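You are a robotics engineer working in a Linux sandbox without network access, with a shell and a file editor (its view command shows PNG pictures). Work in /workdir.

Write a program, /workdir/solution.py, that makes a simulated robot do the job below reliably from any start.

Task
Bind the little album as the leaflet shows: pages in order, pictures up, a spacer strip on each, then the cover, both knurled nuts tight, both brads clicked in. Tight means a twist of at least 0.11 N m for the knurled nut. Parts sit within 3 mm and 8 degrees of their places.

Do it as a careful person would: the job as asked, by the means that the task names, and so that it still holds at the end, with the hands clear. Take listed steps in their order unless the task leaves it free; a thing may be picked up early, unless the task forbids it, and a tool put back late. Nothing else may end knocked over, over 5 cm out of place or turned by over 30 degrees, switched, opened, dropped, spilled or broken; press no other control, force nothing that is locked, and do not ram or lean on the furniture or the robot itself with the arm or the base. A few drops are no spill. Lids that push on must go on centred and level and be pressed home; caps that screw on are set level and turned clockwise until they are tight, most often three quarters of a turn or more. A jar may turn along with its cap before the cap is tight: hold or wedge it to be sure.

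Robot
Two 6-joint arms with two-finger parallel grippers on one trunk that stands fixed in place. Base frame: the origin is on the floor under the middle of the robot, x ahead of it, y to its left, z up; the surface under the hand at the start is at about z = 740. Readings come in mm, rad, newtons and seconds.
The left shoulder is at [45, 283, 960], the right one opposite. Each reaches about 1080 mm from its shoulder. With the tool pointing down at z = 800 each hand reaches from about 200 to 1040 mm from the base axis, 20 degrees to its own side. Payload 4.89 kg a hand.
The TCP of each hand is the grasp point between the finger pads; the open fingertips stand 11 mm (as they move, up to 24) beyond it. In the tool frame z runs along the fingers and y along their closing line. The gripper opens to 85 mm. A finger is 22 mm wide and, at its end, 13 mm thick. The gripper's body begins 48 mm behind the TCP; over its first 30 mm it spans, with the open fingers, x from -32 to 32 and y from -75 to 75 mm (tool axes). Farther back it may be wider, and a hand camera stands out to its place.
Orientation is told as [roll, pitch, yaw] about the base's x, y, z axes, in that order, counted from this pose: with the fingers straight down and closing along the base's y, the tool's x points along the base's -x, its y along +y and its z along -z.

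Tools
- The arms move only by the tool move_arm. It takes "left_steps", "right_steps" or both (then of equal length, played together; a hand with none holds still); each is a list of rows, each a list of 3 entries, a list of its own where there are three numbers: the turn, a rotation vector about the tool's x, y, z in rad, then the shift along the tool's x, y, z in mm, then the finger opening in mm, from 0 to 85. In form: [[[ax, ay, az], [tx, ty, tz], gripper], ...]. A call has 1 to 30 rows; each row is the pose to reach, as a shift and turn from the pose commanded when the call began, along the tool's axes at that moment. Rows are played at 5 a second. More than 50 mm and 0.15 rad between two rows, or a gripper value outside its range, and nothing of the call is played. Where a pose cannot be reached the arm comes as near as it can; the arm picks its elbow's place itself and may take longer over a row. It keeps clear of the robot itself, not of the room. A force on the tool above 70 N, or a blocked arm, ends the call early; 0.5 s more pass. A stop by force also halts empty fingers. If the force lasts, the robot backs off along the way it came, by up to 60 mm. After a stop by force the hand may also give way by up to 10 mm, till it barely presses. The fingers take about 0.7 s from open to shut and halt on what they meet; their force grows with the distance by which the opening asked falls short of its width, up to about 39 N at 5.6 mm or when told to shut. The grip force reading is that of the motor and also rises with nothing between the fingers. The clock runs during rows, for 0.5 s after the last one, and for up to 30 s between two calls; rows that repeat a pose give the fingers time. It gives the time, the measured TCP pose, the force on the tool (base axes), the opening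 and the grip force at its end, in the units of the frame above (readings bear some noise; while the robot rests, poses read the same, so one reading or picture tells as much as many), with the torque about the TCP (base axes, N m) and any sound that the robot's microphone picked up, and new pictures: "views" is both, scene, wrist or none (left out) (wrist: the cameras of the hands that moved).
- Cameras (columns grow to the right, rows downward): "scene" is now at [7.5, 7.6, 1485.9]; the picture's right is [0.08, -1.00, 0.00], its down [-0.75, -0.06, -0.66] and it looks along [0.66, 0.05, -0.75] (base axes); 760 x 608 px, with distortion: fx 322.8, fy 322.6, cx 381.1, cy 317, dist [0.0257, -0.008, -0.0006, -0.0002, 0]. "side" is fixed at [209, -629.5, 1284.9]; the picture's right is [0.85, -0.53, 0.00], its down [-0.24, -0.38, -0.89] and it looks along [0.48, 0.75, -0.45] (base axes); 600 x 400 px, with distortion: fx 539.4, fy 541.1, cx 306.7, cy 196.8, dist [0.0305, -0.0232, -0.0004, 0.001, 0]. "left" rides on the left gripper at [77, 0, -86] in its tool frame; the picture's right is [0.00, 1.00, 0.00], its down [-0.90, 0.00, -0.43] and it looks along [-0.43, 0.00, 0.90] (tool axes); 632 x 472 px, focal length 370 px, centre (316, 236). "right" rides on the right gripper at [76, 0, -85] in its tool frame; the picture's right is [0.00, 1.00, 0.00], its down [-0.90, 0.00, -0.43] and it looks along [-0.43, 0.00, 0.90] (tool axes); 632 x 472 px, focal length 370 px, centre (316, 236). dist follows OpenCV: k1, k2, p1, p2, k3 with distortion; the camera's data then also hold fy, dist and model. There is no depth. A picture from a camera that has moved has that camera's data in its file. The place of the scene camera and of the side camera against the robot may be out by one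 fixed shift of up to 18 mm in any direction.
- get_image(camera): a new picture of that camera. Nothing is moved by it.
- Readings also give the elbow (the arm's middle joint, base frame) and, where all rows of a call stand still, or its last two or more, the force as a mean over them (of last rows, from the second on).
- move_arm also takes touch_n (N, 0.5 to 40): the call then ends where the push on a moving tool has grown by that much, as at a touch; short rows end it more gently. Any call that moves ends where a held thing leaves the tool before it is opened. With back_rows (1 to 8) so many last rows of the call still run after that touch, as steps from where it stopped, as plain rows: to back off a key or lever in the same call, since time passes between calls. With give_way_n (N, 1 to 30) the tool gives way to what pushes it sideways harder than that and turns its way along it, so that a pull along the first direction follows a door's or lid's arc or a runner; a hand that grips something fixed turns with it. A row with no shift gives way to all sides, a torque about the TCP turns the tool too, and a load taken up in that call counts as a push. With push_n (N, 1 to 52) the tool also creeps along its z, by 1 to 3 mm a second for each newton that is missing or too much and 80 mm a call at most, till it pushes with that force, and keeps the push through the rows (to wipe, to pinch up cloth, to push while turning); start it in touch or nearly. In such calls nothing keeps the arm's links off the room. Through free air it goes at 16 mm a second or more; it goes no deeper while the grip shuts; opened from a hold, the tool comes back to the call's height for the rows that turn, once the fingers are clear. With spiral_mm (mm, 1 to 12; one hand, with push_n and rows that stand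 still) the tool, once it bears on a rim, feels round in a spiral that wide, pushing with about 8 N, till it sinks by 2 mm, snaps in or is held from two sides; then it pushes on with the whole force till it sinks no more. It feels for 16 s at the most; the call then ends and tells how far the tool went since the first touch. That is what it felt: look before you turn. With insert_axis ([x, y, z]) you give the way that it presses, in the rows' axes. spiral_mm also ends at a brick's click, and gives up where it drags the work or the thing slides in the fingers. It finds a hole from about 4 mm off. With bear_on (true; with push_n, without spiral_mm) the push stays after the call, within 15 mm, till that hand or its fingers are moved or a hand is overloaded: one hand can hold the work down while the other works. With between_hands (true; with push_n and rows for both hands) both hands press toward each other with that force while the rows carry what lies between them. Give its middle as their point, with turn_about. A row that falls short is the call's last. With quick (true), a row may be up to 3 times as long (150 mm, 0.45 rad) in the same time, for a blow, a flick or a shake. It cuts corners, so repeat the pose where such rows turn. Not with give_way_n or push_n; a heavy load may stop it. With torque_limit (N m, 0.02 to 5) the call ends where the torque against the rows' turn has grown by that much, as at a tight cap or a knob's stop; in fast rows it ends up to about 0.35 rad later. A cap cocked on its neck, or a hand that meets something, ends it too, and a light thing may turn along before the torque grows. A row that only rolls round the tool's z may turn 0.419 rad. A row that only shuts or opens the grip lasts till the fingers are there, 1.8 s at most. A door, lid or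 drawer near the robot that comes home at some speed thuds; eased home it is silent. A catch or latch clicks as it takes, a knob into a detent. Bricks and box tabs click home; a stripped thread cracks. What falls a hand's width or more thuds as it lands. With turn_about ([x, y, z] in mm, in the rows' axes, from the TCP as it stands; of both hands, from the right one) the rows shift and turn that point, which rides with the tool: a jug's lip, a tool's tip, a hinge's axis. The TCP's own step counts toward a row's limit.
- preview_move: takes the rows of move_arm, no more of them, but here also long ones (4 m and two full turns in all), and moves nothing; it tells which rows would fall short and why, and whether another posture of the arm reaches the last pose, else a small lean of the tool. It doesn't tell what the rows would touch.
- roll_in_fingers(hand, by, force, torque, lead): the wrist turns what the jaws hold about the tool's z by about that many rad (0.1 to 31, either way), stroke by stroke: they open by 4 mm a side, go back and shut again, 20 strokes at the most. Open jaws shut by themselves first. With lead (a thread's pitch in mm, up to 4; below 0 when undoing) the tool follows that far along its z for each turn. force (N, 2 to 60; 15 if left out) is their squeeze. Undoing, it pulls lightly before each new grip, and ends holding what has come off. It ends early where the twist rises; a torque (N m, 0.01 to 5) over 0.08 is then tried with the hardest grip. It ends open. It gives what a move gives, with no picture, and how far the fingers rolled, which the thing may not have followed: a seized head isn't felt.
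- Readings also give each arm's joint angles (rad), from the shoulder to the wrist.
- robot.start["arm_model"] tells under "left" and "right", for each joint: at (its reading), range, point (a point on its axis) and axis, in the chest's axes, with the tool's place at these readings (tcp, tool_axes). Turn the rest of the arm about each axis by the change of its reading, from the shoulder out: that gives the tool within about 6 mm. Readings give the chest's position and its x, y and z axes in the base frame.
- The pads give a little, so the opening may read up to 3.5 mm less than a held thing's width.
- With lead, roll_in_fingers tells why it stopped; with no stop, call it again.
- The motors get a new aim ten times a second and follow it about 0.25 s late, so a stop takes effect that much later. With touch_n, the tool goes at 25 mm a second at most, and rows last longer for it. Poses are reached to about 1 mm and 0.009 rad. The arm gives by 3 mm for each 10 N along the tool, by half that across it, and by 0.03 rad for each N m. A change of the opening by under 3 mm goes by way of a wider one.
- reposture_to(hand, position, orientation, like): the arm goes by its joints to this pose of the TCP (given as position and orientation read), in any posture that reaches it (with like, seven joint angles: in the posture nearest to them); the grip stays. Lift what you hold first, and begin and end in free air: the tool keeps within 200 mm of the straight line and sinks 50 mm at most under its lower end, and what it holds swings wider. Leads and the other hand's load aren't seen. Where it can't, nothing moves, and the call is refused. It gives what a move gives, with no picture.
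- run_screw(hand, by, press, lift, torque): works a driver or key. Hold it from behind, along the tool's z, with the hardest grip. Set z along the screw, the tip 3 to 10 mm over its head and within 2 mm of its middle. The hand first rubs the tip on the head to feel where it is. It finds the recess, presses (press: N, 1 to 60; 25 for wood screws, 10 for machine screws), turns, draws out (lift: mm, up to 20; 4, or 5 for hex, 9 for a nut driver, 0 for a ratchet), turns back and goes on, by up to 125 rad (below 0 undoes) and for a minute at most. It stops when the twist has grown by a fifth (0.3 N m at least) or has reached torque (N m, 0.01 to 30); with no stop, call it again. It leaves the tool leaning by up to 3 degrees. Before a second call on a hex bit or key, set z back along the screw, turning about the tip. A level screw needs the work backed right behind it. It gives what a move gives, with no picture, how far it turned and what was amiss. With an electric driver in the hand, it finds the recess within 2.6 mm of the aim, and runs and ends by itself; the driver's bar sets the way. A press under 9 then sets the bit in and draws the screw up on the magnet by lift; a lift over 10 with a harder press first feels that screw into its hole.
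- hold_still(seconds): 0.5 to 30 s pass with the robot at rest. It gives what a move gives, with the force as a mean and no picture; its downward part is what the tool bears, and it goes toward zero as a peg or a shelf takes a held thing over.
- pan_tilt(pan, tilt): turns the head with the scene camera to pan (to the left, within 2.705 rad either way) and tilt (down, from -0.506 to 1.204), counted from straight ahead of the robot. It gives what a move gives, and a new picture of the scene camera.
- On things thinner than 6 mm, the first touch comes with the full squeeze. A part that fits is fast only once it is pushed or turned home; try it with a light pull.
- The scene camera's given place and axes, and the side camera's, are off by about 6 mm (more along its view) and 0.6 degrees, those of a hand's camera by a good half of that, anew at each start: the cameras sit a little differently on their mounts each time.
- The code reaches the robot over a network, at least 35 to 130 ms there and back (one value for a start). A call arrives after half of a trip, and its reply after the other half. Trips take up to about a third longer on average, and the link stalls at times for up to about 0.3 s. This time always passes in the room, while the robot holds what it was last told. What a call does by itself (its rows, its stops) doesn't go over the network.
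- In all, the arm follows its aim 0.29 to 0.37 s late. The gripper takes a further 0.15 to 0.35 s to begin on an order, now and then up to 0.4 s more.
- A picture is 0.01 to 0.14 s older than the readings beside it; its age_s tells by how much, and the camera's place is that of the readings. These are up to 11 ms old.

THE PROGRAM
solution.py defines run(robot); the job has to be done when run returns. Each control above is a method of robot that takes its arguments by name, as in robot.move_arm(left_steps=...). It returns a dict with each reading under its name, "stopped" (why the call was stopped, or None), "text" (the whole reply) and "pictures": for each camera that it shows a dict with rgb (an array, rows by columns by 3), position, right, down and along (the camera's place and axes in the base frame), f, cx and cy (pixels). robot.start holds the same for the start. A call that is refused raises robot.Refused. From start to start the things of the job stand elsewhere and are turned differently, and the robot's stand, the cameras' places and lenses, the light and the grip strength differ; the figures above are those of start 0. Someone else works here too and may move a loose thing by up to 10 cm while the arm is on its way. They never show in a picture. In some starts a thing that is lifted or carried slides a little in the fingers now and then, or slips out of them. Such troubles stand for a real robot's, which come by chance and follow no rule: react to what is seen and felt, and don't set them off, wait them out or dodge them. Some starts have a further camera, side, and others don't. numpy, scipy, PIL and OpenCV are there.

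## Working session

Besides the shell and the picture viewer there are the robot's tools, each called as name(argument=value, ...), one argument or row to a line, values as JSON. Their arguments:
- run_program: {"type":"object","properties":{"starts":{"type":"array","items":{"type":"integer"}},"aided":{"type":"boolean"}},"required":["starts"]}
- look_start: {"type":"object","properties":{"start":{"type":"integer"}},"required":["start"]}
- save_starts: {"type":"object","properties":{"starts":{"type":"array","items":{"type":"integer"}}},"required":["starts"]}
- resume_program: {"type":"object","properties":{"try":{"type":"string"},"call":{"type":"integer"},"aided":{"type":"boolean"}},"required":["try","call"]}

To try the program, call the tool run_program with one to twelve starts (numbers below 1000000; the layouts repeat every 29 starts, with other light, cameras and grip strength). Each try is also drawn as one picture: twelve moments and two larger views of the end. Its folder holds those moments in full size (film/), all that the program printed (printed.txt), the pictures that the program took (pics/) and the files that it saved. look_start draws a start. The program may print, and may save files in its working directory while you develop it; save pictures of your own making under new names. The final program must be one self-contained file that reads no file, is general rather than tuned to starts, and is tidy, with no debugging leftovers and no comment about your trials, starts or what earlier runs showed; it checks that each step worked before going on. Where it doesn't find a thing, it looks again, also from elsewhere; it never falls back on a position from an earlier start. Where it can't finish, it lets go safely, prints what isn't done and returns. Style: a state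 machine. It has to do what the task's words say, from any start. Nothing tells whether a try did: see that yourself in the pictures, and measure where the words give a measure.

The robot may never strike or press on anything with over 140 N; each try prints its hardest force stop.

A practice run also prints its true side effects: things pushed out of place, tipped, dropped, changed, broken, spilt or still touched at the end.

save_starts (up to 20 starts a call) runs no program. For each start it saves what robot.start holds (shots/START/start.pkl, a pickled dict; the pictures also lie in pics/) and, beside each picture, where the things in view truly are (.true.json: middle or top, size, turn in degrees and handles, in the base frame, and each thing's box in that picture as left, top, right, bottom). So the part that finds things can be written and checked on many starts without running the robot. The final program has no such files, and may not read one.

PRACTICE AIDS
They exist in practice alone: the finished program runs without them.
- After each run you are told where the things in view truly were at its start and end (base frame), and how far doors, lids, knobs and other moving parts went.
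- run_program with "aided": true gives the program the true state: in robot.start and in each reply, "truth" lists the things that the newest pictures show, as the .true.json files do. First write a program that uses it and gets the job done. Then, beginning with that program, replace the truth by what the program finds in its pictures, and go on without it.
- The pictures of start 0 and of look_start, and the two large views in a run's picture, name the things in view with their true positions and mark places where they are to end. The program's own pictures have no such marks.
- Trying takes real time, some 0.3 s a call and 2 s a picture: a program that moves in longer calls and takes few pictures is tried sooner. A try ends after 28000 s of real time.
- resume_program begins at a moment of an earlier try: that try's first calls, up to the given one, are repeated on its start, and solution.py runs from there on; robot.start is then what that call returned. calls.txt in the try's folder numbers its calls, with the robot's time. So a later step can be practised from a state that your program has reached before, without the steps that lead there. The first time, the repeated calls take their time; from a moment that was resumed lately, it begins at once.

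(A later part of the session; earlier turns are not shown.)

```bash
cd /workdir && cat src/p1_geometry.py src/p2_models.py
```

```text
import enum
import itertools
import math
from dataclasses import dataclass

import cv2
import numpy as np
from scipy import ndimage
from scipy.optimize import least_squares
from scipy.spatial.transform import Rotation

# ---------------------------------------------------------------------------
# Geometry: poses are 4 x 4 matrices, lengths are mm, angles are rad.
# ---------------------------------------------------------------------------

UP = np.array([0.0, 0.0, 1.0])
DOWN_AXES = np.diag([-1.0, 1.0, -1.0])
inv = np.linalg.inv
norm = np.linalg.norm


def pose(position=(0, 0, 0), axes=np.eye(3)):
    result = np.eye(4)
    result[:3, :3], result[:3, 3] = axes, position
    return result


def turn(vector):
    return cv2.Rodrigues(np.array(vector, float))[0]


def turn_vector(axes):
    return Rotation.from_matrix(axes[:3, :3]).as_rotvec()


def spin(angle):
    return turn([0, 0, angle])


def nudge(six):
    """A small motion: a shift in mm, then a turn in hundredths of a radian."""
    return pose(six[:3], turn(np.asarray(six[3:6]) / 100))


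def shifted(frame, shift):
    return pose(frame[:3, 3] + shift, frame[:3, :3])


def at_height(frame, z):
    return shifted(frame, UP * (z - frame[2, 3]))


def flipped(frame):
    return frame @ pose(axes=DOWN_AXES)


def apply(frame, points):
    return np.asarray(points, float) @ frame[:3, :3].T + frame[:3, 3]


def unit(vector):
    return np.asarray(vector, float) / max(norm(vector), 1e-9)


def wrap(angle, period=2 * math.pi):
    return (angle + period / 2) % period - period / 2


def tilt(frame):
    return math.acos(np.clip(frame[2, 2], -1, 1))


def swing(start, end):
    """The shortest turn, as a vector, that takes one direction to another."""
    axis = np.cross(start, end)
    return unit(axis) * math.atan2(norm(axis), np.dot(start, end))


def heading(frame):
    """How far a frame is turned about its z once that is swung upright."""
    level = turn(swing(frame[:3, 2], UP)) @ frame[:3, :3]
    return math.atan2(level[1, 0], level[0, 0])


def hand_axes(yaw, lean_x=0.0, lean_y=0.0):
    return turn([lean_x, lean_y, 0]) @ spin(yaw) @ DOWN_AXES


def hand_angles(frame):
    """The inverse of hand_axes."""
    axes = frame[:3, :3] @ DOWN_AXES
    return np.array([heading(axes), *swing(UP, axes[:, 2])[:2]])


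def corners(xs, ys, zs):
    return np.array(list(itertools.product(xs, ys, zs)), float)


# ---------------------------------------------------------------------------
# The kit. Places are in the board's frame: the origin is under the middle of
# the back cover, on the felt; x points to the leaflet and y to the pages.
# ---------------------------------------------------------------------------

TABLE_HEIGHT, BOARD_THICKNESS = 740.0, 9.0
BOARD_X, BOARD_Y = (-205.0, 125.0), (-360.0, 360.0)
TABLE_FRONT, TABLE_RIGHT = -235.0, -505.0
POSTS, POST_TOP = ((20.0, -36.0), (20.0, 36.0)), 58.0
BRAD_HOLES = ((-14.0, -41.0), (-14.0, 41.0))
BACK_COVER_TOP, LAYER, COVER_TOP = 5.5, 7.0, 46.0
THREAD_START, THREAD_PITCH = 51.3, 0.8
RAIL_TOP = 9.0
PAGE_RESTS = {"red page": (-32, 295), "yellow page": (-135, 152), "blue page": (71, 152),
              "green page": (-135, 295), "purple page": (-32, 152), "front cover": (71, 295)}

# Boxes are (x, y, size in x, size in y, bottom, top).
PEGS = [(x, y, 18, 8, 0, 9) for x in (-150, -92, -34, 24, 82) for y in (-106, -198)]
BLOCK = (-80, -286, 24, 80, 0, 12)
JIG = ([(side * 33.85, 0, 9.8, 131.5, 0, 4.7) for side in (-1, 1)]
       + [(0, side * 60.85, 77.5, 9.8, 0, 4.7) for side in (-1, 1)])
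RAILS = [(x, y + side * 45, 42, 8, 0, RAIL_TOP) for x, y in PAGE_RESTS.values() for side in (-1, 1)]
BOARD_RIM = ([(x, 0, 0.1, 720, -BOARD_THICKNESS, 0) for x in BOARD_X]
             + [(-40, y, 330, 0.1, -BOARD_THICKNESS, 0) for y in BOARD_Y])
WOODWORK = PEGS + [BLOCK] + JIG + RAILS + BOARD_RIM
BACK_COVER = (0, 0, 57, 111, 0, BACK_COVER_TOP)
POST_BOXES = [(x, y, 5, 5, 0, POST_TOP) for x, y in POSTS]

# Tints are (log red / green, log green / blue), less the felt's.
WOOD, BRASS, TEAL = (0.14, 0.28), (0.2, 0.73), (-0.38, -0.22)
PINK, YELLOW, ORANGE = (0.4, -0.22), (0.12, 0.82), (0.55, 0.75)


def box_corners(box, margin=0.0):
    x, y, size_x, size_y, bottom, top = box
    half_x, half_y = size_x / 2 + margin, size_y / 2 + margin
    return corners((x - half_x, x + half_x), (y - half_y, y + half_y), (bottom, top))


def box_sides(box):
    x, y, size_x, size_y, bottom, top = box
    return ([(x + side * size_x / 2, y, 0.1, size_y, bottom, top) for side in (-1, 1)]
            + [(x, y + side * size_y / 2, size_x, 0.1, bottom, top) for side in (-1, 1)])


def circle(x, y, radius, heights, count=12):
    angles = np.arange(count) * 2 * math.pi / count
    return np.array([[x + radius * math.cos(a), y + radius * math.sin(a), z] for z in heights for a in angles])


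def plate(size_x, size_y, radius, heights, x=0.0):
    """The corners of a plate with rounded corners."""
    reach_x, reach_y = size_x / 2 - radius, size_y / 2 - radius
    return np.vstack([circle(x + sx * reach_x, sy * reach_y, radius, heights) for sx in (-1, 1) for sy in (-1, 1)])


def two_sides(xs, ys, bottom, top):
    return corners(xs, ys, np.linspace(bottom, top, 3))


@dataclass(eq=False)
class Handle:
    """Where the fingers may take a part."""
    skin: np.ndarray        # points that the pads may touch
    spare: float            # how far over the lowest of them the fingertips stay
    axis: int = 0           # the axis of a flat part along which the fingers shut
    raised: bool = False    # whether it stands on the part's face, so that the fingertips cannot pass it


@dataclass(eq=False)
class Kind:
    """A sort of part. Its frame is in the middle of its body, with z up and y along it."""
    name: str
    family: str
    tints: tuple        # one for each colour of the model
    solids: list        # (corners of a convex piece, index of its tint)
    marks: list         # corners of each hole or picture in the top face
    handles: list
    rest: float         # the frame's height over what the part stands on

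    @property
    def flat(self):
        return self.family in ("page", "strip")

    @property
    def skin(self):
        return self.handles[0].skin

    @property
    def points(self):
        return np.vstack([self.skin] + [piece for piece, _ in self.solids])


def long_sides(width, thickness):
    return Handle(two_sides((-width / 2, width / 2), np.arange(-54, 54.1, 2), -thickness / 2, thickness / 2), spare=-2.0)


def page_kind(name, tint, thickness, picture, handles=()):
    top = thickness / 2
    holes = [circle(x, y, 3.2, [top]) for x, y in POSTS]
    return Kind(name, "page", (tint,), [(plate(56, 110, 5, (-top, top)), 0)], holes + [picture],
                [long_sides(56, thickness), *handles], rest=top)


PHOTO = plate(30, 80, 0.1, [5.3], x=-8.5)
PHOTO_HANDLES = [Handle(two_sides((-23.5, 6.5), np.arange(-40, 40.1, 2), 1.6, 5.3), spare=0.2, raised=True),
                 Handle(two_sides(np.arange(-23.5, 6.6, 2), (-40, 40), 1.6, 5.3), spare=0.2, axis=1, raised=True)]
PAGES = [page_kind(name, tint, 3.2, PHOTO, PHOTO_HANDLES) for name, tint in (
    ("red page", (0.75, -0.02)), ("yellow page", YELLOW), ("blue page", (-0.35, -0.52)),
    ("green page", (-0.4, 0.43)), ("purple page", (0.26, -0.57)))]
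YELLOW_PAGE = PAGES[1]
COVER = page_kind("front cover", TEAL, 5.6, plate(24, 56, 0.1, [3], x=-11))
STRIP = Kind("spacer strip", "strip", (WOOD,), [(plate(16, 110, 3, (-2, 2)), 0)],
             [circle(0, y, 3.2, [2]) for _, y in POSTS], [long_sides(16, 4)], rest=2.0)
# The nut is drawn wider at the top, since its bright face spreads in a picture and its dark foot fades.
NUT = Kind("knurled nut", "nut", (BRASS,), [(np.vstack([circle(0, 0, 12.7, [6], 24), circle(0, 0, 11.1, [-6], 24)]), 0)],
           [circle(0, 0, 2.75, [6.2])], [Handle(circle(0, 0, 11.2, np.linspace(-6, 6, 7), 36), spare=3.0)], rest=6.0)
PETAL_AXES = circle(0, 0, 6.7, [0], 6)[:, [1, 0]]
PETALS = [np.vstack([circle(x, y, 3.5, [-5]), circle(x, y, 4, [3.7]), circle(x, y, 2.6, [5.2])]) for x, y in PETAL_AXES]
BRAD_EYE = np.vstack([circle(0, 0, 3.55, [5.3]), circle(0, 0, 2, [6])])
BRAD_PIN = np.vstack([circle(0, 0, 2, (-5, -8.5)), circle(0, 0, 1, [-10])])
BRAD_SKIN = np.vstack([circle(x, y, 3.7, np.linspace(-5, 4, 5)) for x, y in PETAL_AXES] + [BRAD_EYE])
BRAD = Kind("daisy brad", "brad", (PINK, YELLOW, ORANGE),
            [(petal, 0) for petal in PETALS] + [(BRAD_EYE, 1), (circle(0, 0, 4, [-5]), 1), (BRAD_PIN, 2)], [],
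            [Handle(BRAD_SKIN, spare=2.0)], rest=10.0)

LEAFLET_STEPS = [kind for page in PAGES for kind in (page, STRIP)] + [COVER, NUT, NUT, BRAD, BRAD]


def tip_reach(opening):
    """How far the fingertips stand beyond the TCP."""
    return float(np.interp(opening, [0, 8, 16, 23, 30, 40, 56, 70, 85],
                           [24.2, 24.3, 24.3, 24.0, 23.4, 22.4, 19.8, 16.0, 10.8]))


def finger_solids(opening):
    """The fingers and their links as convex pieces in the tool's frame."""
    half, tip, solids = opening / 2, tip_reach(opening), []
    for side in (-1, 1):
        solids.append(np.vstack([corners((-11.2, 11.2), (side * half, side * (half + 8)), (tip, tip - 38)),
                                 corners((-11.2, 11.2), [side * (half + 14)], (tip - 12, tip - 38))]))
        solids.append(np.vstack([corners((-14, 14), (side * (half + 6), side * (half + 28)), (tip - 30, tip - 45)),
                                 corners((-19.5, 19.5), (side * (half / 2 + 4), side * (0.6 * half + 48)), (-48, -36))]))
    return solids


HAND_BODY = np.vstack([corners((-32, 0, 32), (-70, -35, 0, 35, 70), (-48, -78)), corners((50, 102), (-26, 26), (-62, -110)),
                       circle(0, 0, 48, (-110, -160)), circle(0, 0, 70, (-200, -280))])


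def hand_points(opening, shut_to=None):
    """Points on the underside of the hand, with the way that the fingertips sweep as they shut."""
    half, tip, along = opening / 2, tip_reach(opening), np.linspace(-11, 11, 7)
    points = [corners(along, half + np.array([0, 4, 8, 11.8]), [tip]), corners(along, [half + 14], [tip - 14]),
              corners((-11, 11), (half, half + 12), (tip - 7, tip - 14, tip - 22)),
              corners((-14, 0, 14), (half + 18, half + 26), [tip - 32]), corners((-20, 0, 20), [0.6 * half + 48], [-36]),
              corners((-19.5, -15, 15, 19.5), (half + 2, half + 8, half + 14), [tip - 38])]
    if shut_to is not None:
        for width in np.linspace(shut_to + 1.5, opening, 3):
            points.append(corners(along, (width / 2, width / 2 + 11), [tip_reach(width)]))
    points = np.vstack(points)
    return np.vstack([points, points * [1, -1, 1], HAND_BODY])


class Bench:
    """What stands on the table: the board with its fittings, the album so far and loose things."""

    ORIGIN, SHAPE = np.array([-330.0, -640.0]), (750, 1160)
    LOOSE_HEIGHT = 15.0

    def __init__(self):
        self.placed = []
        x, y = np.meshgrid(*(np.arange(n) + o for n, o in zip(self.SHAPE, self.ORIGIN)), indexing="ij")
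        on_board = (abs(x - np.mean(BOARD_X)) < np.ptp(BOARD_X) / 2 + 0.5) & (abs(y) < BOARD_Y[1] + 0.5)
        self.floor = np.where(on_board, 0.0, np.where(y < TABLE_RIGHT - 10, 10.0, -BOARD_THICKNESS))
        self.cells = np.dstack([x, y, self.floor]).astype(np.float32)
        self.leaflet = np.where(abs(y - 10) < 205, np.clip((x - 152) / 0.49, 0, 266) - BOARD_THICKNESS, -99.0)
        self.near_leaflet = np.where(abs(y - 28) < 245, np.clip((x - 138) / 0.49, 0, 270) - BOARD_THICKNESS, -99.0)
        self.loose = np.zeros(self.SHAPE, bool)
        self.refresh()

    def boxes(self, only=None):
        """The parts that are in place, or only those of one kind, as boxes."""
        boxes = []
        for kind, place in self.placed:
            if only in (None, kind):
                points = apply(place, np.vstack([kind.skin] + kind.marks))
                low, high = points.min(0), points.max(0)
                boxes.append((*(low + high)[:2] / 2, *(high - low + 2 * (not kind.flat))[:2], low[2], high[2]))
        return boxes

    def album(self):
        """The album so far, as one box."""
        return (*BACK_COVER[:5], max([BACK_COVER_TOP] + [place[2, 3] + kind.rest for kind, place in self.placed if kind.flat]))

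    def off_album(self, point):
        """The level way from the album's outline to a point that is lower than its top; zero for other points."""
        low, high = box_corners(self.album())[[0, -1]]
        return (point - np.clip(point, low, high))[:2] * (point[2] < high[2])

    def album_may_hide(self, point, eye):
        way = self.off_album(point)
        return way.any() and (way * self.off_album(eye * [1, 1, 0]) <= 0).all()

    def fixtures(self):
        return WOODWORK + [BACK_COVER] + POST_BOXES + self.boxes()

    def lookalikes(self, kind):
        """Fixed things that have the colour of this kind of part or may stand in front of it."""
        if kind is STRIP:
            return POST_BOXES + WOODWORK + [side for box in self.boxes(STRIP) for side in box_sides(box)[1:]]
        if kind is NUT:
            return POST_BOXES + self.boxes(NUT) + [side for box in self.boxes(YELLOW_PAGE) for side in box_sides(box)]
        return POST_BOXES + self.boxes(kind)

    def seats(self, kind):
        """The poses in which the next part of this kind sits in the album."""
        layer = BACK_COVER_TOP + LAYER * len(self.boxes(STRIP))
        if kind is STRIP:
            return [pose([POSTS[0][0], 0, layer + LAYER - kind.rest], spin(yaw)) for yaw in (0, math.pi)]
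        if kind.flat:
            return [pose([0, 0, layer + kind.rest])]
        spots, height = (POSTS, COVER_TOP + 6) if kind is NUT else (BRAD_HOLES, COVER_TOP + 5)
        return [pose([*spot, height], spin(k * math.pi / 3)) for spot in spots for k in range(6)
                if all(norm(place[:2, 3] - spot) > 5 for _, place in self.placed)]

    def refresh(self):
        """Rebuilds the height maps: of what is certain, of all that may be in the way, and of that with room around it."""
        self.fixed = np.maximum(self.floor, self.leaflet)
        for box in self.fixtures():
            (i0, j0, _), (i1, j1, _) = np.round(box_corners(box, 0.3)[[0, -1]] - [*self.ORIGIN, 0]).astype(int)
            patch = self.fixed[i0:i1 + 1, j0:j1 + 1]
            np.maximum(patch, box[5], out=patch)
        self.cautious = np.maximum(np.maximum(self.fixed, self.near_leaflet), self.floor + self.LOOSE_HEIGHT * self.loose)
        self.roomy = cv2.dilate(np.maximum(self.cautious, self.LOOSE_HEIGHT).astype(np.float32), np.ones((41, 41)))

    def lookup(self, grid, points):
        index = np.round(np.asarray(points)[..., :2] - self.ORIGIN).astype(int)
        return grid[np.clip(index[..., 0], 0, self.SHAPE[0] - 1), np.clip(index[..., 1], 0, self.SHAPE[1] - 1)]

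    def clearances(self, grid, frame, points):
        placed = apply(frame, points)
        return placed[:, 2] - self.lookup(grid, placed)

    def safe_height(self, frame, points):
        """The lowest height at which a frame can travel here with these points."""
        return frame[2, 3] + 8 - self.clearances(self.roomy, frame, points).min()

    def support(self, kind, place):
        """The height of what a part would stand on if it lay level at this place."""
        half_x, half_y = (kind.skin.max(axis=0)[:2] - 1.5) if kind.flat else (6, 6) if kind is NUT else (0, 0)
        sole = corners(np.linspace(-half_x, half_x, 5), np.linspace(-half_y, half_y, 25), [0])
        return float(self.lookup(self.fixed, apply(pose(place[:3, 3], spin(heading(place))), sole)).max())

    def window(self, centre, radius):
        low, high = (np.clip(np.round(centre[:2] - self.ORIGIN + r), 0, self.SHAPE).astype(int) for r in (-radius, radius))
        return slice(low[0], high[0]), slice(low[1], high[1])

    def note_loose(self, views, centre, radius, but=None):
        """Marks as taken the spots where no view shows bare felt or table. but is a (kind, pose) to leave out."""
        window = self.window(centre, radius)
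        points = self.cells[window] + np.float32([0, 0, 2.5])
        bare, foreign = np.zeros((2, *points.shape[:2]), bool)
        for view in views:
            known = view.cover([box_corners(box, 1.2) for box in self.fixtures()], grow=1)
            plain = norm(view.tints - np.float32([-0.02, -0.03]), axis=2) < 0.13
            if but:
                plain |= view.cover([apply(but[1], piece) for piece, _ in but[0].solids], grow=4)
            state = view.sample(np.where(view.free & plain, 1, 2 * (view.free & ~known)).astype(np.uint8), points)
            bare |= state == 1
            foreign |= state == 2
        if but:
            x, y, _ = np.moveaxis(abs(apply(inv(but[1]), points + UP * (but[1][2, 3] - 2.5))), 2, 0)
            half_x, half_y, _ = but[0].skin.max(axis=0)
            bare |= ~foreign & (x < half_x + 6) & (y < half_y + 6)
        taken = cv2.morphologyEx((foreign & ~bare).astype(np.uint8), cv2.MORPH_OPEN, np.ones((3, 3))) > 0
        self.loose[window] = np.where(bare | foreign, taken, self.loose[window])
        self.refresh()

    @staticmethod
    def may_hold_parts(x, y):
        """Whether a spot is on the table and not behind the leaflet's foot."""
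        return (x > TABLE_FRONT - 15) & (y > TABLE_RIGHT) & (y < 480) & (x < np.where(abs(y - 28) < 245, 157, 250))
```

```bash
cd /workdir && cat src/p3_vision.py
```

```text
# ---------------------------------------------------------------------------
# Seeing
# ---------------------------------------------------------------------------

def log_tints(image):
    logs = np.log(image.astype(np.float32) + 4)
    return logs[..., :2] - logs[..., 1:]


def likeness(tints, tint):
    """From 0 to 1: how much of a pixel is of this tint rather than grey."""
    size = norm(tint)
    along = tints @ np.float32(tint) / size ** 2
    across = abs(tints @ np.float32([tint[1], -tint[0]])) / size
    most = 1.8 if tint == WOOD else 3.0
    return (np.clip((along - 0.44) / 0.2, 0, 1) * np.clip((most - along) / 0.2, 0, 1)
            * np.clip((0.18 - across) / 0.05, 0, 1)).astype(np.float32)


def board_from_scene(picture):
    """Where the coloured pages on their rests put the board, and how many pages agree."""
    step, z = 4.0, TABLE_HEIGHT + BOARD_THICKNESS
    xs, ys = np.arange(250, 1250, step), np.arange(-500, 800, step)
    points = corners(xs, ys, [z + RAIL_TOP]) - picture["position"]
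    axes = np.array([picture["right"], picture["down"], picture["along"]])
    lens = np.array([[picture["f"], 0, picture["cx"]], [0, picture.get("fy", picture["f"]), picture["cy"]], [0, 0, 1]])
    rays = points @ axes.T
    rays[:, 2] = np.maximum(rays[:, 2], 0.5 * norm(rays[:, :2], axis=1))
    pixels = cv2.projectPoints(rays, np.zeros(3), np.zeros(3), lens, np.array(picture.get("dist", np.zeros(5))))[0]
    image = cv2.remap(picture["rgb"], pixels.reshape(len(xs), len(ys), 2).astype(np.float32), None, cv2.INTER_LINEAR)
    tints = log_tints(image)
    tints -= np.median(tints[image.min(axis=2) > 40], axis=0)
    shares = [np.minimum(cv2.blur(likeness(tints, kind.tints[0]), (28, 14)) / 0.5, 1.3) for kind in PAGES + [COVER]]
    best = (-1.0, None)
    for yaw in sorted(np.arange(-0.3, 0.31, 0.05), key=abs):
        offsets = [np.round(spin(yaw)[:2, :2] @ rest / step).astype(int) for rest in PAGE_RESTS.values()]
        votes = sum(np.roll(share, -offset, axis=(0, 1)) for share, offset in zip(shares, offsets))
        votes = cv2.GaussianBlur(votes, (0, 0), 1.5)
        i, j = np.unravel_index(votes.argmax(), votes.shape)
        if votes[i, j] > best[0] + 0.15:
            best = (float(votes[i, j]), pose([xs[i], ys[j], z], spin(yaw)))
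    return best


class View:
    """A hand camera's picture, with its place and with what the fingers leave free."""

    def __init__(self, arm):
        picture = arm.reply["pictures"][arm.side]
        self.arm, self.focal = arm, picture["f"]
        self.middle = np.array([picture["cx"], picture["cy"]]) - 0.5
        self.image = cv2.GaussianBlur(picture["rgb"].astype(np.float32), (0, 0), 0.6)
        self.hand_in_base = pose(arm.reply[arm.side + "_position"], camera_axes(picture) @ arm.stated_eye[:3, :3].T)
        self.width = arm.width
        self.update()

    def update(self):
        """Takes over the arm's present calibration."""
        self.hand = inv(self.arm.board) @ self.hand_in_base
        self.camera = self.hand @ self.arm.eye
        self.tints = log_tints(self.image) - self.arm.felt
        self.free = ~self.cover([apply(self.hand, piece) for piece in finger_solids(self.width)], grow=2)
        self.free[-75:, :50] = self.free[-75:, -50:] = False
        self.evidences = {}

    def project(self, points, camera=None):
        camera = self.camera if camera is None else camera
        rays = (np.asarray(points) - camera[:3, 3]) @ camera[:3, :3]
        return rays[..., :2] / np.maximum(rays[..., 2:], 5.0) * self.focal + self.middle

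    def sample(self, image, points):
        """An image's values at a grid of points; 0 outside it."""
        mode = cv2.INTER_NEAREST if image.dtype == np.uint8 else cv2.INTER_LINEAR
        return cv2.remap(image, self.project(points).astype(np.float32), None, mode)

    def cover(self, solids, grow=0):
        """The pixels that these convex pieces cover."""
        mask = np.zeros(self.image.shape[:2], np.uint8)
        for piece in solids:
            cv2.fillConvexPoly(mask, cv2.convexHull(np.round(self.project(piece)).astype(np.int32)), 1)
        return cv2.dilate(mask, np.ones((2 * grow + 1,) * 2, np.uint8)) > 0

    def evidence(self, kind, bench):
        """For each of a kind's tints where it shows, and how much each pixel counts."""
        if kind not in self.evidences:
            layers = np.dstack([likeness(self.tints, tint) for tint in kind.tints])
            hidden = self.cover([box_corners(box, 0.8) for box in bench.lookalikes(kind)], grow=1)
            body = layers[..., 0]
            if kind is NUT:
                glare = (self.image[..., 1] > 215) & (self.tints[..., 0] < 0.08)
                body[glare & (self.tints[..., 1] > 0.15)] = 1
                hidden |= glare & (self.tints[..., 1] > 0.02) & (body < 0.5)
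            if kind in (NUT, STRIP):
                light = self.image[..., 0] * body
                around = cv2.morphologyEx(light, cv2.MORPH_CLOSE, cv2.getStructuringElement(cv2.MORPH_ELLIPSE, (25, 25)))
                body *= np.clip((self.image[..., 0] / (around + 1) - 0.6) / 0.2, 0, 1)
            self.evidences[kind] = layers, (self.free * ~hidden).astype(np.float32)
        return self.evidences[kind]


def camera_axes(picture):
    return Rotation.from_matrix(np.c_[picture["right"], picture["down"], picture["along"]]).as_matrix()


def top_edges(x, y, size_x, size_y, z, outward=1):
    """Points along a level rectangle, each with the direction that leads off the wood."""
    rows = []
    for axis, half, other in ((0, size_x / 2, size_y / 2), (1, size_y / 2, size_x / 2)):
        for side, offset in itertools.product((-1, 1), np.linspace(2.5 - other, other - 2.5, max(2, round(other / 1.8)))):
            row = np.array([x, y, z, 0, 0, 0], float)
            row[[axis, 1 - axis, 3 + axis]] += side * half, offset, side * outward
            rows.append(row)
    return np.array(rows)


BOARD_EDGES = np.vstack([top_edges(0, 0, 77.5, 131.5, 4.7), top_edges(0, 0, 57.9, 111.9, 4.7, -1)]
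                        + [top_edges(x, y, size_x - 0.2, size_y - 0.2, top) for x, y, size_x, size_y, _, top in PEGS + [BLOCK]])


def find_edges(view, camera, free, reach):
    """Looks for the woodwork's top edges within reach pixels of where they should show."""
    points, outward = BOARD_EDGES[:, :3], BOARD_EDGES[:, 3:]
    pixels = view.project(points, camera)
    along = view.project(points + 0.3 * np.cross(UP, outward), camera) - pixels
    normals = np.c_[along[:, 1], -along[:, 0]] / (norm(along, axis=1)[:, None] + 1e-9)
    normals *= np.sign(((view.project(points + 0.3 * outward, camera) - pixels) * normals).sum(1))[:, None]
    steps = np.arange(-reach - 2.5, reach + 2.6, 0.5)
    line = (pixels[:, None] + normals[:, None] * steps[None, :, None]).astype(np.float32)
    seen = cv2.remap(free.astype(np.uint8), line, None, cv2.INTER_NEAREST).all(axis=1)
    profile = cv2.remap(view.image, line, None, cv2.INTER_LINEAR)
    wood = cv2.remap(likeness(view.tints, WOOD), line, None, cv2.INTER_LINEAR)[:, :-8]
    light = profile.sum(axis=2)
    drop = (light[:, 3:-5] - light[:, 5:-3]) / math.sqrt(3)
    peak = (drop >= np.roll(drop, 1, axis=1)) & (drop > np.roll(drop, -1, axis=1))
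    bright = (light[:, :-8] / (light.max(axis=1, keepdims=True) + 1)) ** 4
    merit = peak * drop * wood * bright / (1 + (steps[4:-4] / (1.5 * reach)) ** 2)
    rows, best = np.arange(len(points)), np.clip(merit.argmax(axis=1), 1, merit.shape[1] - 2)
    before, at, after = (drop[rows, best + k] for k in (-1, 0, 1))
    offset = steps[4:-4][best] + 0.25 * np.clip((before - after) / np.minimum(before - 2 * at + after, -1e-6), -1, 1)
    found = seen & (merit[rows, best] > 3)
    return points[found], (pixels + normals * offset[:, None])[found], normals[found]


def board_shift(four):
    return nudge([*four[:3], 0, 0, four[3]])


def fit_board(views, bench, spread, reaches):
    """Fits the camera's mount (6 numbers) and the board's place (4) to the woodwork's edges.

    spread tells how far each number may be off. Returns the numbers, how many edges fit and their share."""
    def cameras(x):
        return [inv(board_shift(x[6:])) @ view.camera @ nudge(x[:6]) for view in views]

    def misses(x):
        return np.concatenate([((view.project(points, camera) - pixels) * normals).sum(1)
                               for view, camera, (points, pixels, normals) in zip(views, cameras(x), edges)])

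    free = [view.free & ~view.cover([box_corners(box) for box in bench.boxes()]) for view in views]
    x = np.zeros(10)
    for reach in reaches:
        edges = [find_edges(view, camera, mask, reach) for view, camera, mask in zip(views, cameras(x), free)]
        scaled = least_squares(lambda s: np.r_[misses(s * spread), 0.3 * s], x / spread, loss="soft_l1" if reach > 4 else "cauchy",
                               f_scale=max(0.3, reach / 8), x_scale=1 / np.maximum(spread, 0.1), max_nfev=15).x
        x = scaled * spread
    good = abs(misses(x)) < 0.7
    return x, int(good.sum()), good.mean() if len(good) else 0.0


def best_match(maps, templates):
    """For each cell the best score of any template on any map, and which map and template gave it."""
    scores = np.array([[cv2.filter2D(values, -1, template, borderType=cv2.BORDER_REPLICATE) for template in templates]
                       for values in maps]).reshape(-1, *maps[0].shape)
    return scores.max(axis=0), np.divmod(scores.argmax(axis=0), len(templates))


def jig_from_view(view):
    """The shift of the board that lays the jig and the pegs on the wood in a view."""
    step, xs, ys = 1.5, np.arange(-240, 240.1, 1.5), np.arange(-300, 300.1, 1.5)
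    grid = corners(xs, ys, [5]).reshape(len(xs), len(ys), 3)
    wood = view.sample(likeness(view.tints, WOOD) * view.free, grid).astype(np.float32)
    teal = view.sample(likeness(view.tints, TEAL) * view.free, grid).astype(np.float32)
    yaws, local = np.arange(-0.15, 0.151, 0.025), corners(*[np.arange(-84, 84.1, step)] * 2, [0]).reshape(113, 113, 3)
    templates = []
    for yaw in yaws:
        x, y, _ = np.moveaxis(abs(local @ spin(yaw)), 2, 0)
        inside, rim = (x < 28) & (y < 55), (x > 29) & (x < 38.5) & (y < 65.5) | (y > 56) & (y < 65.5) & (x < 38.5)
        templates.append(np.float32(rim / rim.sum() - inside / inside.sum()) / 2)
    score, (_, which) = best_match([wood - teal], templates)
    i, j = np.unravel_index(score.argmax(), score.shape)
    return float(score[i, j]), pose([xs[i], ys[j], 0], spin(yaws[which[i, j]]))


def footprint_template(kind, yaw, step):
    """Weights that add up a kind's tint over its footprint and take off what lies around it."""
    reach = step * math.ceil((70 if kind.flat else 22) / step)
    axis = np.arange(-reach, reach + 0.1, step)
    x, y, _ = np.moveaxis(corners(axis, axis, [0]).reshape(len(axis), len(axis), 3) @ spin(yaw), 2, 0)
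    if kind is STRIP:
        inside, around = (abs(x) < 5.5) & (abs(y) < 53), (abs(x) > 12) & (abs(x) < 18) & (abs(y) < 53) | (abs(x) < 6) & (abs(y) > 58)
    elif kind.flat:
        inside = (abs(x) < 27) & (abs(y) < 54) & ((x > 12) | (abs(y) > 44))
        around = (abs(x) < 36) & (abs(y) < 63) & ((abs(x) > 31) | (abs(y) > 58)) | (abs(x + 8) < 12) & (abs(y) < 30)
    else:
        inside, around = np.hypot(x, y) < 9, abs(np.hypot(x, y) - 19) < 3
    return np.float32(inside / inside.sum() - (0.4 if kind.flat else 0.8) * around / around.sum())


def spot(kind, views, bench, centre, radius, heights):
    """Likely poses of parts of a kind at one of these heights, the best first, as (score, pose)."""
    step = 2.0 if kind.flat else 1.5
    cells = bench.cells[bench.window(centre, radius)]
    xs, ys = (np.arange(cells[0, 0, k], cells[-1, -1, k], step) for k in (0, 1))
    grid = corners(xs, ys, [0]).reshape(len(xs), len(ys), 3)
    allowed = bench.may_hold_parts(grid[..., 0], grid[..., 1])

    def mosaic(z):
        total, weights = np.full(grid.shape[:2], 0.3e-4), np.full(grid.shape[:2], 1e-4)
        for view in views:
            layers, weight = view.evidence(kind, bench)
            shown = layers[..., 0] if kind is not BRAD else cv2.morphologyEx(layers[..., 0], cv2.MORPH_CLOSE, np.ones((9, 9)))
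            nearness = (300 / norm(grid - view.camera[:3, 3], axis=2)) ** 8
            total += nearness * view.sample(shown * weight, grid + UP * z)
            weights += nearness * view.sample(weight, grid + UP * z)
        return np.float32(total / weights)

    maps = [mosaic(z) for z in heights]
    yaws = np.arange(0, math.pi * (1 if kind is STRIP else 2), math.pi / 30 if kind is STRIP else math.pi / 18) if kind.flat else [0.0]
    score, (which_map, which_yaw) = best_match(maps, [footprint_template(kind, yaw, step) for yaw in yaws])
    score[~allowed] = 0
    found = []
    while score.max() > 0.42 and len(found) < 10:
        i, j = np.unravel_index(score.argmax(), score.shape)
        place = pose([xs[i], ys[j], heights[which_map[i, j]]], spin(yaws[which_yaw[i, j]]))
        found.append((float(score[i, j]), place))
        x, y, _ = np.moveaxis(abs(apply(inv(place), grid)), 2, 0)
        score[(x < (18 if kind is STRIP else 60)) & (y < 85) if kind.flat else np.hypot(x, y) < 21] = 0
    return found


class Matcher:
    """Draws a part's model into some views and moves it until it covers the part's tints."""

    FINE = 3

    def __init__(self, kind, views, bench, near, room=12):
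        self.kind, self.patches = kind, []
        self.pieces = [piece for piece, _ in kind.solids] + kind.marks
        self.points, self.splits = np.vstack(self.pieces), np.cumsum([len(piece) for piece in self.pieces])[:-1]
        self.middles = np.array([piece.mean(axis=0) for piece, _ in kind.solids])
        for view in views:
            layers, weight = view.evidence(kind, bench)
            if bench.album_may_hide(near[:3, 3], view.camera[:3, 3]):
                weight = weight * ~view.cover([box_corners(bench.album(), 0.5)])
            pixels = view.project(apply(near, self.points))
            margin = room * view.focal / norm(near[:3, 3] - view.camera[:3, 3])
            (u0, v0), (u1, v1) = (np.clip(np.round(edge), 0, weight.shape[::-1]).astype(int)
                                  for edge in (pixels.min(axis=0) - margin, pixels.max(axis=0) + margin))
            if u1 - u0 > 15 and v1 - v0 > 15:
                self.patches.append((view, np.array([u0, v0]), layers[v0:v1, u0:u1], weight[v0:v1, u0:u1, None]))

    def draw(self, place, view, corner, shape):
        if self.kind is NUT and place[2, 2] < 0:
            place = flipped(place)
        pixels = (view.project(apply(place, self.points)) - corner + 0.5) * self.FINE - 0.5
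        hulls = [cv2.convexHull(piece) for piece in np.split(np.round(pixels * 16).astype(np.int32), self.splits)]
        eye = apply(inv(place), view.camera[:3, 3])
        canvas = np.zeros((shape[0] * self.FINE, shape[1] * self.FINE, shape[2]), np.uint8)
        for k in np.argsort(-norm(self.middles - eye, axis=1)):
            cv2.fillConvexPoly(canvas, hulls[k], (255 * np.eye(3)[self.kind.solids[k][1]]).tolist(), shift=4)
        if eye[2] > 0:
            for hull in hulls[len(self.middles):]:
                cv2.fillConvexPoly(canvas, hull, 0, shift=4)
        return cv2.resize(canvas, shape[1::-1], interpolation=cv2.INTER_AREA).reshape(shape) * np.float32(1 / 255)

    def misses(self, place, blur):
        """The blurred difference between drawing and pictures, thinned out to match the blur."""
        skip = max(1, int(blur))
        parts = [cv2.GaussianBlur((self.draw(place, view, corner, layers.shape) - layers) * weight, (0, 0), blur)
                 for view, corner, layers, weight in self.patches]
        return np.concatenate([part[::skip, ::skip].ravel() for part in parts] + [[0.0]]) * skip

    def cost(self, place, blur=1.0):
        return float(np.square(self.misses(place, blur)).sum())

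    def refine(self, place, spread, blurs=(4, 2, 1), axes=None):
        """Gauss-Newton. spread tells how far each of the six numbers of a nudge, in these axes, may go."""
        pivot = pose(place[:3, 3], place[:3, :3] if axes is None else axes)
        spread = np.asarray(spread, float)
        moving, x = np.flatnonzero(spread), np.zeros(6)
        probes = np.array([0.4, 0.4, 0.6, 1, 3, 1] if self.kind.flat else [0.4, 0.4, 0.6, 5, 5, 5])

        def moved(six):
            return pivot @ nudge(six) @ inv(pivot) @ place

        def total(six, residual):
            return residual @ residual + np.square(six[moving] / spread[moving]).sum()

        for blur in blurs:
            residual = self.misses(moved(x), blur)
            for _ in range(5):
                slopes = np.array([(self.misses(moved(x + np.eye(6)[k] * probes[k]), blur) - residual) / probes[k] for k in moving])
                stiffness = np.diag(1 / spread[moving] ** 2)
                change = np.zeros(6)
                change[moving] = -np.linalg.solve(slopes @ slopes.T + stiffness, slopes @ residual + stiffness @ x[moving])
                trials = [(x + share * change, self.misses(moved(x + share * change), blur)) for share in (0.5, 1, 2)]
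                best = min(trials, key=lambda trial: total(*trial))
                gain = total(x, residual) - total(*best)
                if gain > 0:
                    x, residual = best
                if gain < 0.004 * total(x, residual):
                    break
        return moved(x)

    def agreement(self, place, unseen=0.0):
        """The share of the model that shows its tints, in the worst view that sees enough of it; unseen if none does."""
        shares = []
        for view, corner, layers, weight in self.patches:
            drawn = self.draw(place, view, corner, layers.shape).sum(axis=2, keepdims=True)
            if (drawn * weight).sum() > 0.3 * drawn.sum() + 30:
                shares.append((drawn * weight * layers.max(axis=2, keepdims=True)).sum() / (drawn * weight).sum())
        return float(min(shares, default=unseen))


def attitudes(kind, place):
    """Poses to start from: the ways that a part may lie."""
    if kind.flat:
        turns = [(0.25, 0, 0), (0.6, 0, 0), (0, 0.8, 0)] + [(0, 0.35, 0)] * (kind is not STRIP)
        return [place] + [place @ pose(axes=turn(side * np.array(vector))) for vector in turns for side in (-1, 1)]
    leans = [(0.0, 0.0)] + [(lean, k * 2 * math.pi / count) for lean, count in ((0.55, 8), (1.05, 10), (1.57, 12)) for k in range(count)]
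    if kind is BRAD:
        leans += [(math.pi - lean, way) for lean, way in leans if lean < 1.5]
    spins = np.arange(3) * math.pi / 9 if kind is BRAD else [0.0]
    return [pose(place[:3, 3], spin(way) @ turn([lean, 0, 0]) @ spin(twist)) for lean, way in leans for twist in spins]


def levelled(place, z):
    return pose([*place[:2, 3], z], spin(heading(place)))


@dataclass
class Sighting:
    """A part as it was seen: its pose, whether it lies level, and how well the model fits."""
    place: np.ndarray
    level: bool
    agreement: float


def shows_collar(views, place):
    """Whether a nut's upper face bears the collar of its underside, whose wall shows as a dark arc."""
    darkness = []
    for view in views:
        eye = apply(inv(place), view.camera[:3, 3])
        rays = math.atan2(eye[1], eye[0]) + np.linspace(-0.7, 0.7, 9)
        grid = np.array([[[r * math.cos(ray), r * math.sin(ray), 5.0] for r in np.arange(2, 11.1, 0.25)] for ray in rays])
        light = view.sample(view.image[..., 0], apply(place, grid))
        dip = 1 - (light + 1) / (cv2.morphologyEx(light, cv2.MORPH_CLOSE, np.ones((1, 15))) + 1)
        darkness.append(np.median(dip[:, 8:-8].max(axis=1)))
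    return max(darkness) > 0.2


def fit_part(kind, views, bench, rough, top=UP):
    """The pose of the part near a rough one, from views that show it from different sides.

    top is the way that the top of a nut is believed to face, should it stand on its rim."""
    matcher = Matcher(kind, views, bench, rough)
    spread = [10, 10, 10, 30, 60, 20] if kind.flat else [10, 10, 10, 60, 60, 0 if kind is NUT else 60]
    starts = sorted(attitudes(kind, rough), key=lambda place: matcher.cost(place, 2))[:5]
    fits = [matcher.refine(place, spread, (4, 2)) for place in starts + [rough]]
    place = matcher.refine(min(fits, key=matcher.cost), spread, (1,))
    if kind in (STRIP, NUT) and place[2, 2] < 0:
        place = flipped(place)
    inverted = kind is NUT and (shows_collar(views, place) if tilt(place) < 1.1 else place[:3, 2] @ top < 0)
    height = bench.support(kind, place) + kind.rest
    pitched = kind.flat and abs(place[2, 1]) > 0.035
    level = abs(height - place[2, 3]) < 3 + inverted and not pitched and tilt(place) < (0.45 if kind is STRIP or inverted else 0.22)
    if level:
        place = matcher.refine(levelled(place, height), [5, 5, 0, 0, 0, spread[5]], (1,))
    return Sighting(flipped(place) if inverted else place, level, matcher.agreement(place))


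def spot_leaning(kind, views, bench, centre):
    """The rough pose of a page or strip in any attitude: it is where the rays through its tint cross. None if they do not."""
    across, heights = np.arange(-96, 97, 3), np.arange(-6, 85, 3)
    grid = corners(centre[0] + across, centre[1] + across, heights).reshape(-1, len(heights), 3)
    shown = bench.may_hold_parts(grid[..., 0], grid[..., 1]) * 1.0
    for view in views:
        layers, weight = view.evidence(kind, bench)
        shown *= view.sample(layers[..., 0] * weight, grid)
    lumps = ndimage.label(shown.reshape(len(across), len(across), -1) > 0.5, np.ones((3, 3, 3)))[0].ravel()
    middles = [grid.reshape(-1, 3)[lumps == k].mean(axis=0) for k in np.flatnonzero(np.bincount(lumps) > 200) if k]
    if not middles:
        return None
    middle = min(middles, key=lambda point: norm((point - centre)[:2]))
    matcher = Matcher(kind, views, bench, pose(middle), room=50)
    turns = [(0.4, 0, 0), (0.8, 0, 0), (1.15, 0, 0)] + [(0, 0.6, 0), (0, 1.1, 0)] * (kind is not STRIP)
    starts = [pose(middle, spin(yaw) @ turn(side * np.array(vector))) for vector in turns for side in (-1, 1)
              for yaw in np.arange(18) * math.pi / (18 if kind is STRIP else 9)]
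    starts.sort(key=lambda place: matcher.cost(place, 4))
    return min((matcher.refine(place, [20, 20, 20, 40, 40, 40], (8, 4)) for place in starts[:6]), key=matcher.cost)


def sight(kind, views, bench, centre, top, least_score):
    """The part of a kind that close views show nearest to a spot, or None."""
    def distance(place):
        return norm((place[:3, 3] - centre)[:2])

    highest = min(bench.fixed[bench.window(centre, 50)].max(), POST_TOP) if abs(centre[0]) < 90 else RAIL_TOP
    found = spot(kind, views, bench, centre, 170, kind.rest + np.arange(-BOARD_THICKNESS, max(highest, RAIL_TOP) + 1, 9))
    found = [place for score, place in found if score > least_score]
    sighting = fit_part(kind, views, bench, min(found, key=distance), top) if found else None
    doubtful = sighting is None or sighting.agreement < 0.85
    if kind.flat and (doubtful or distance(sighting.place) > 50):
        rough = spot_leaning(kind, views, bench, centre)
        leaning = None if rough is None else fit_part(kind, views, bench, rough)
        if leaning and leaning.agreement > 0.85 and (doubtful or distance(leaning.place) < distance(sighting.place)):
            return leaning
    return sighting
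```

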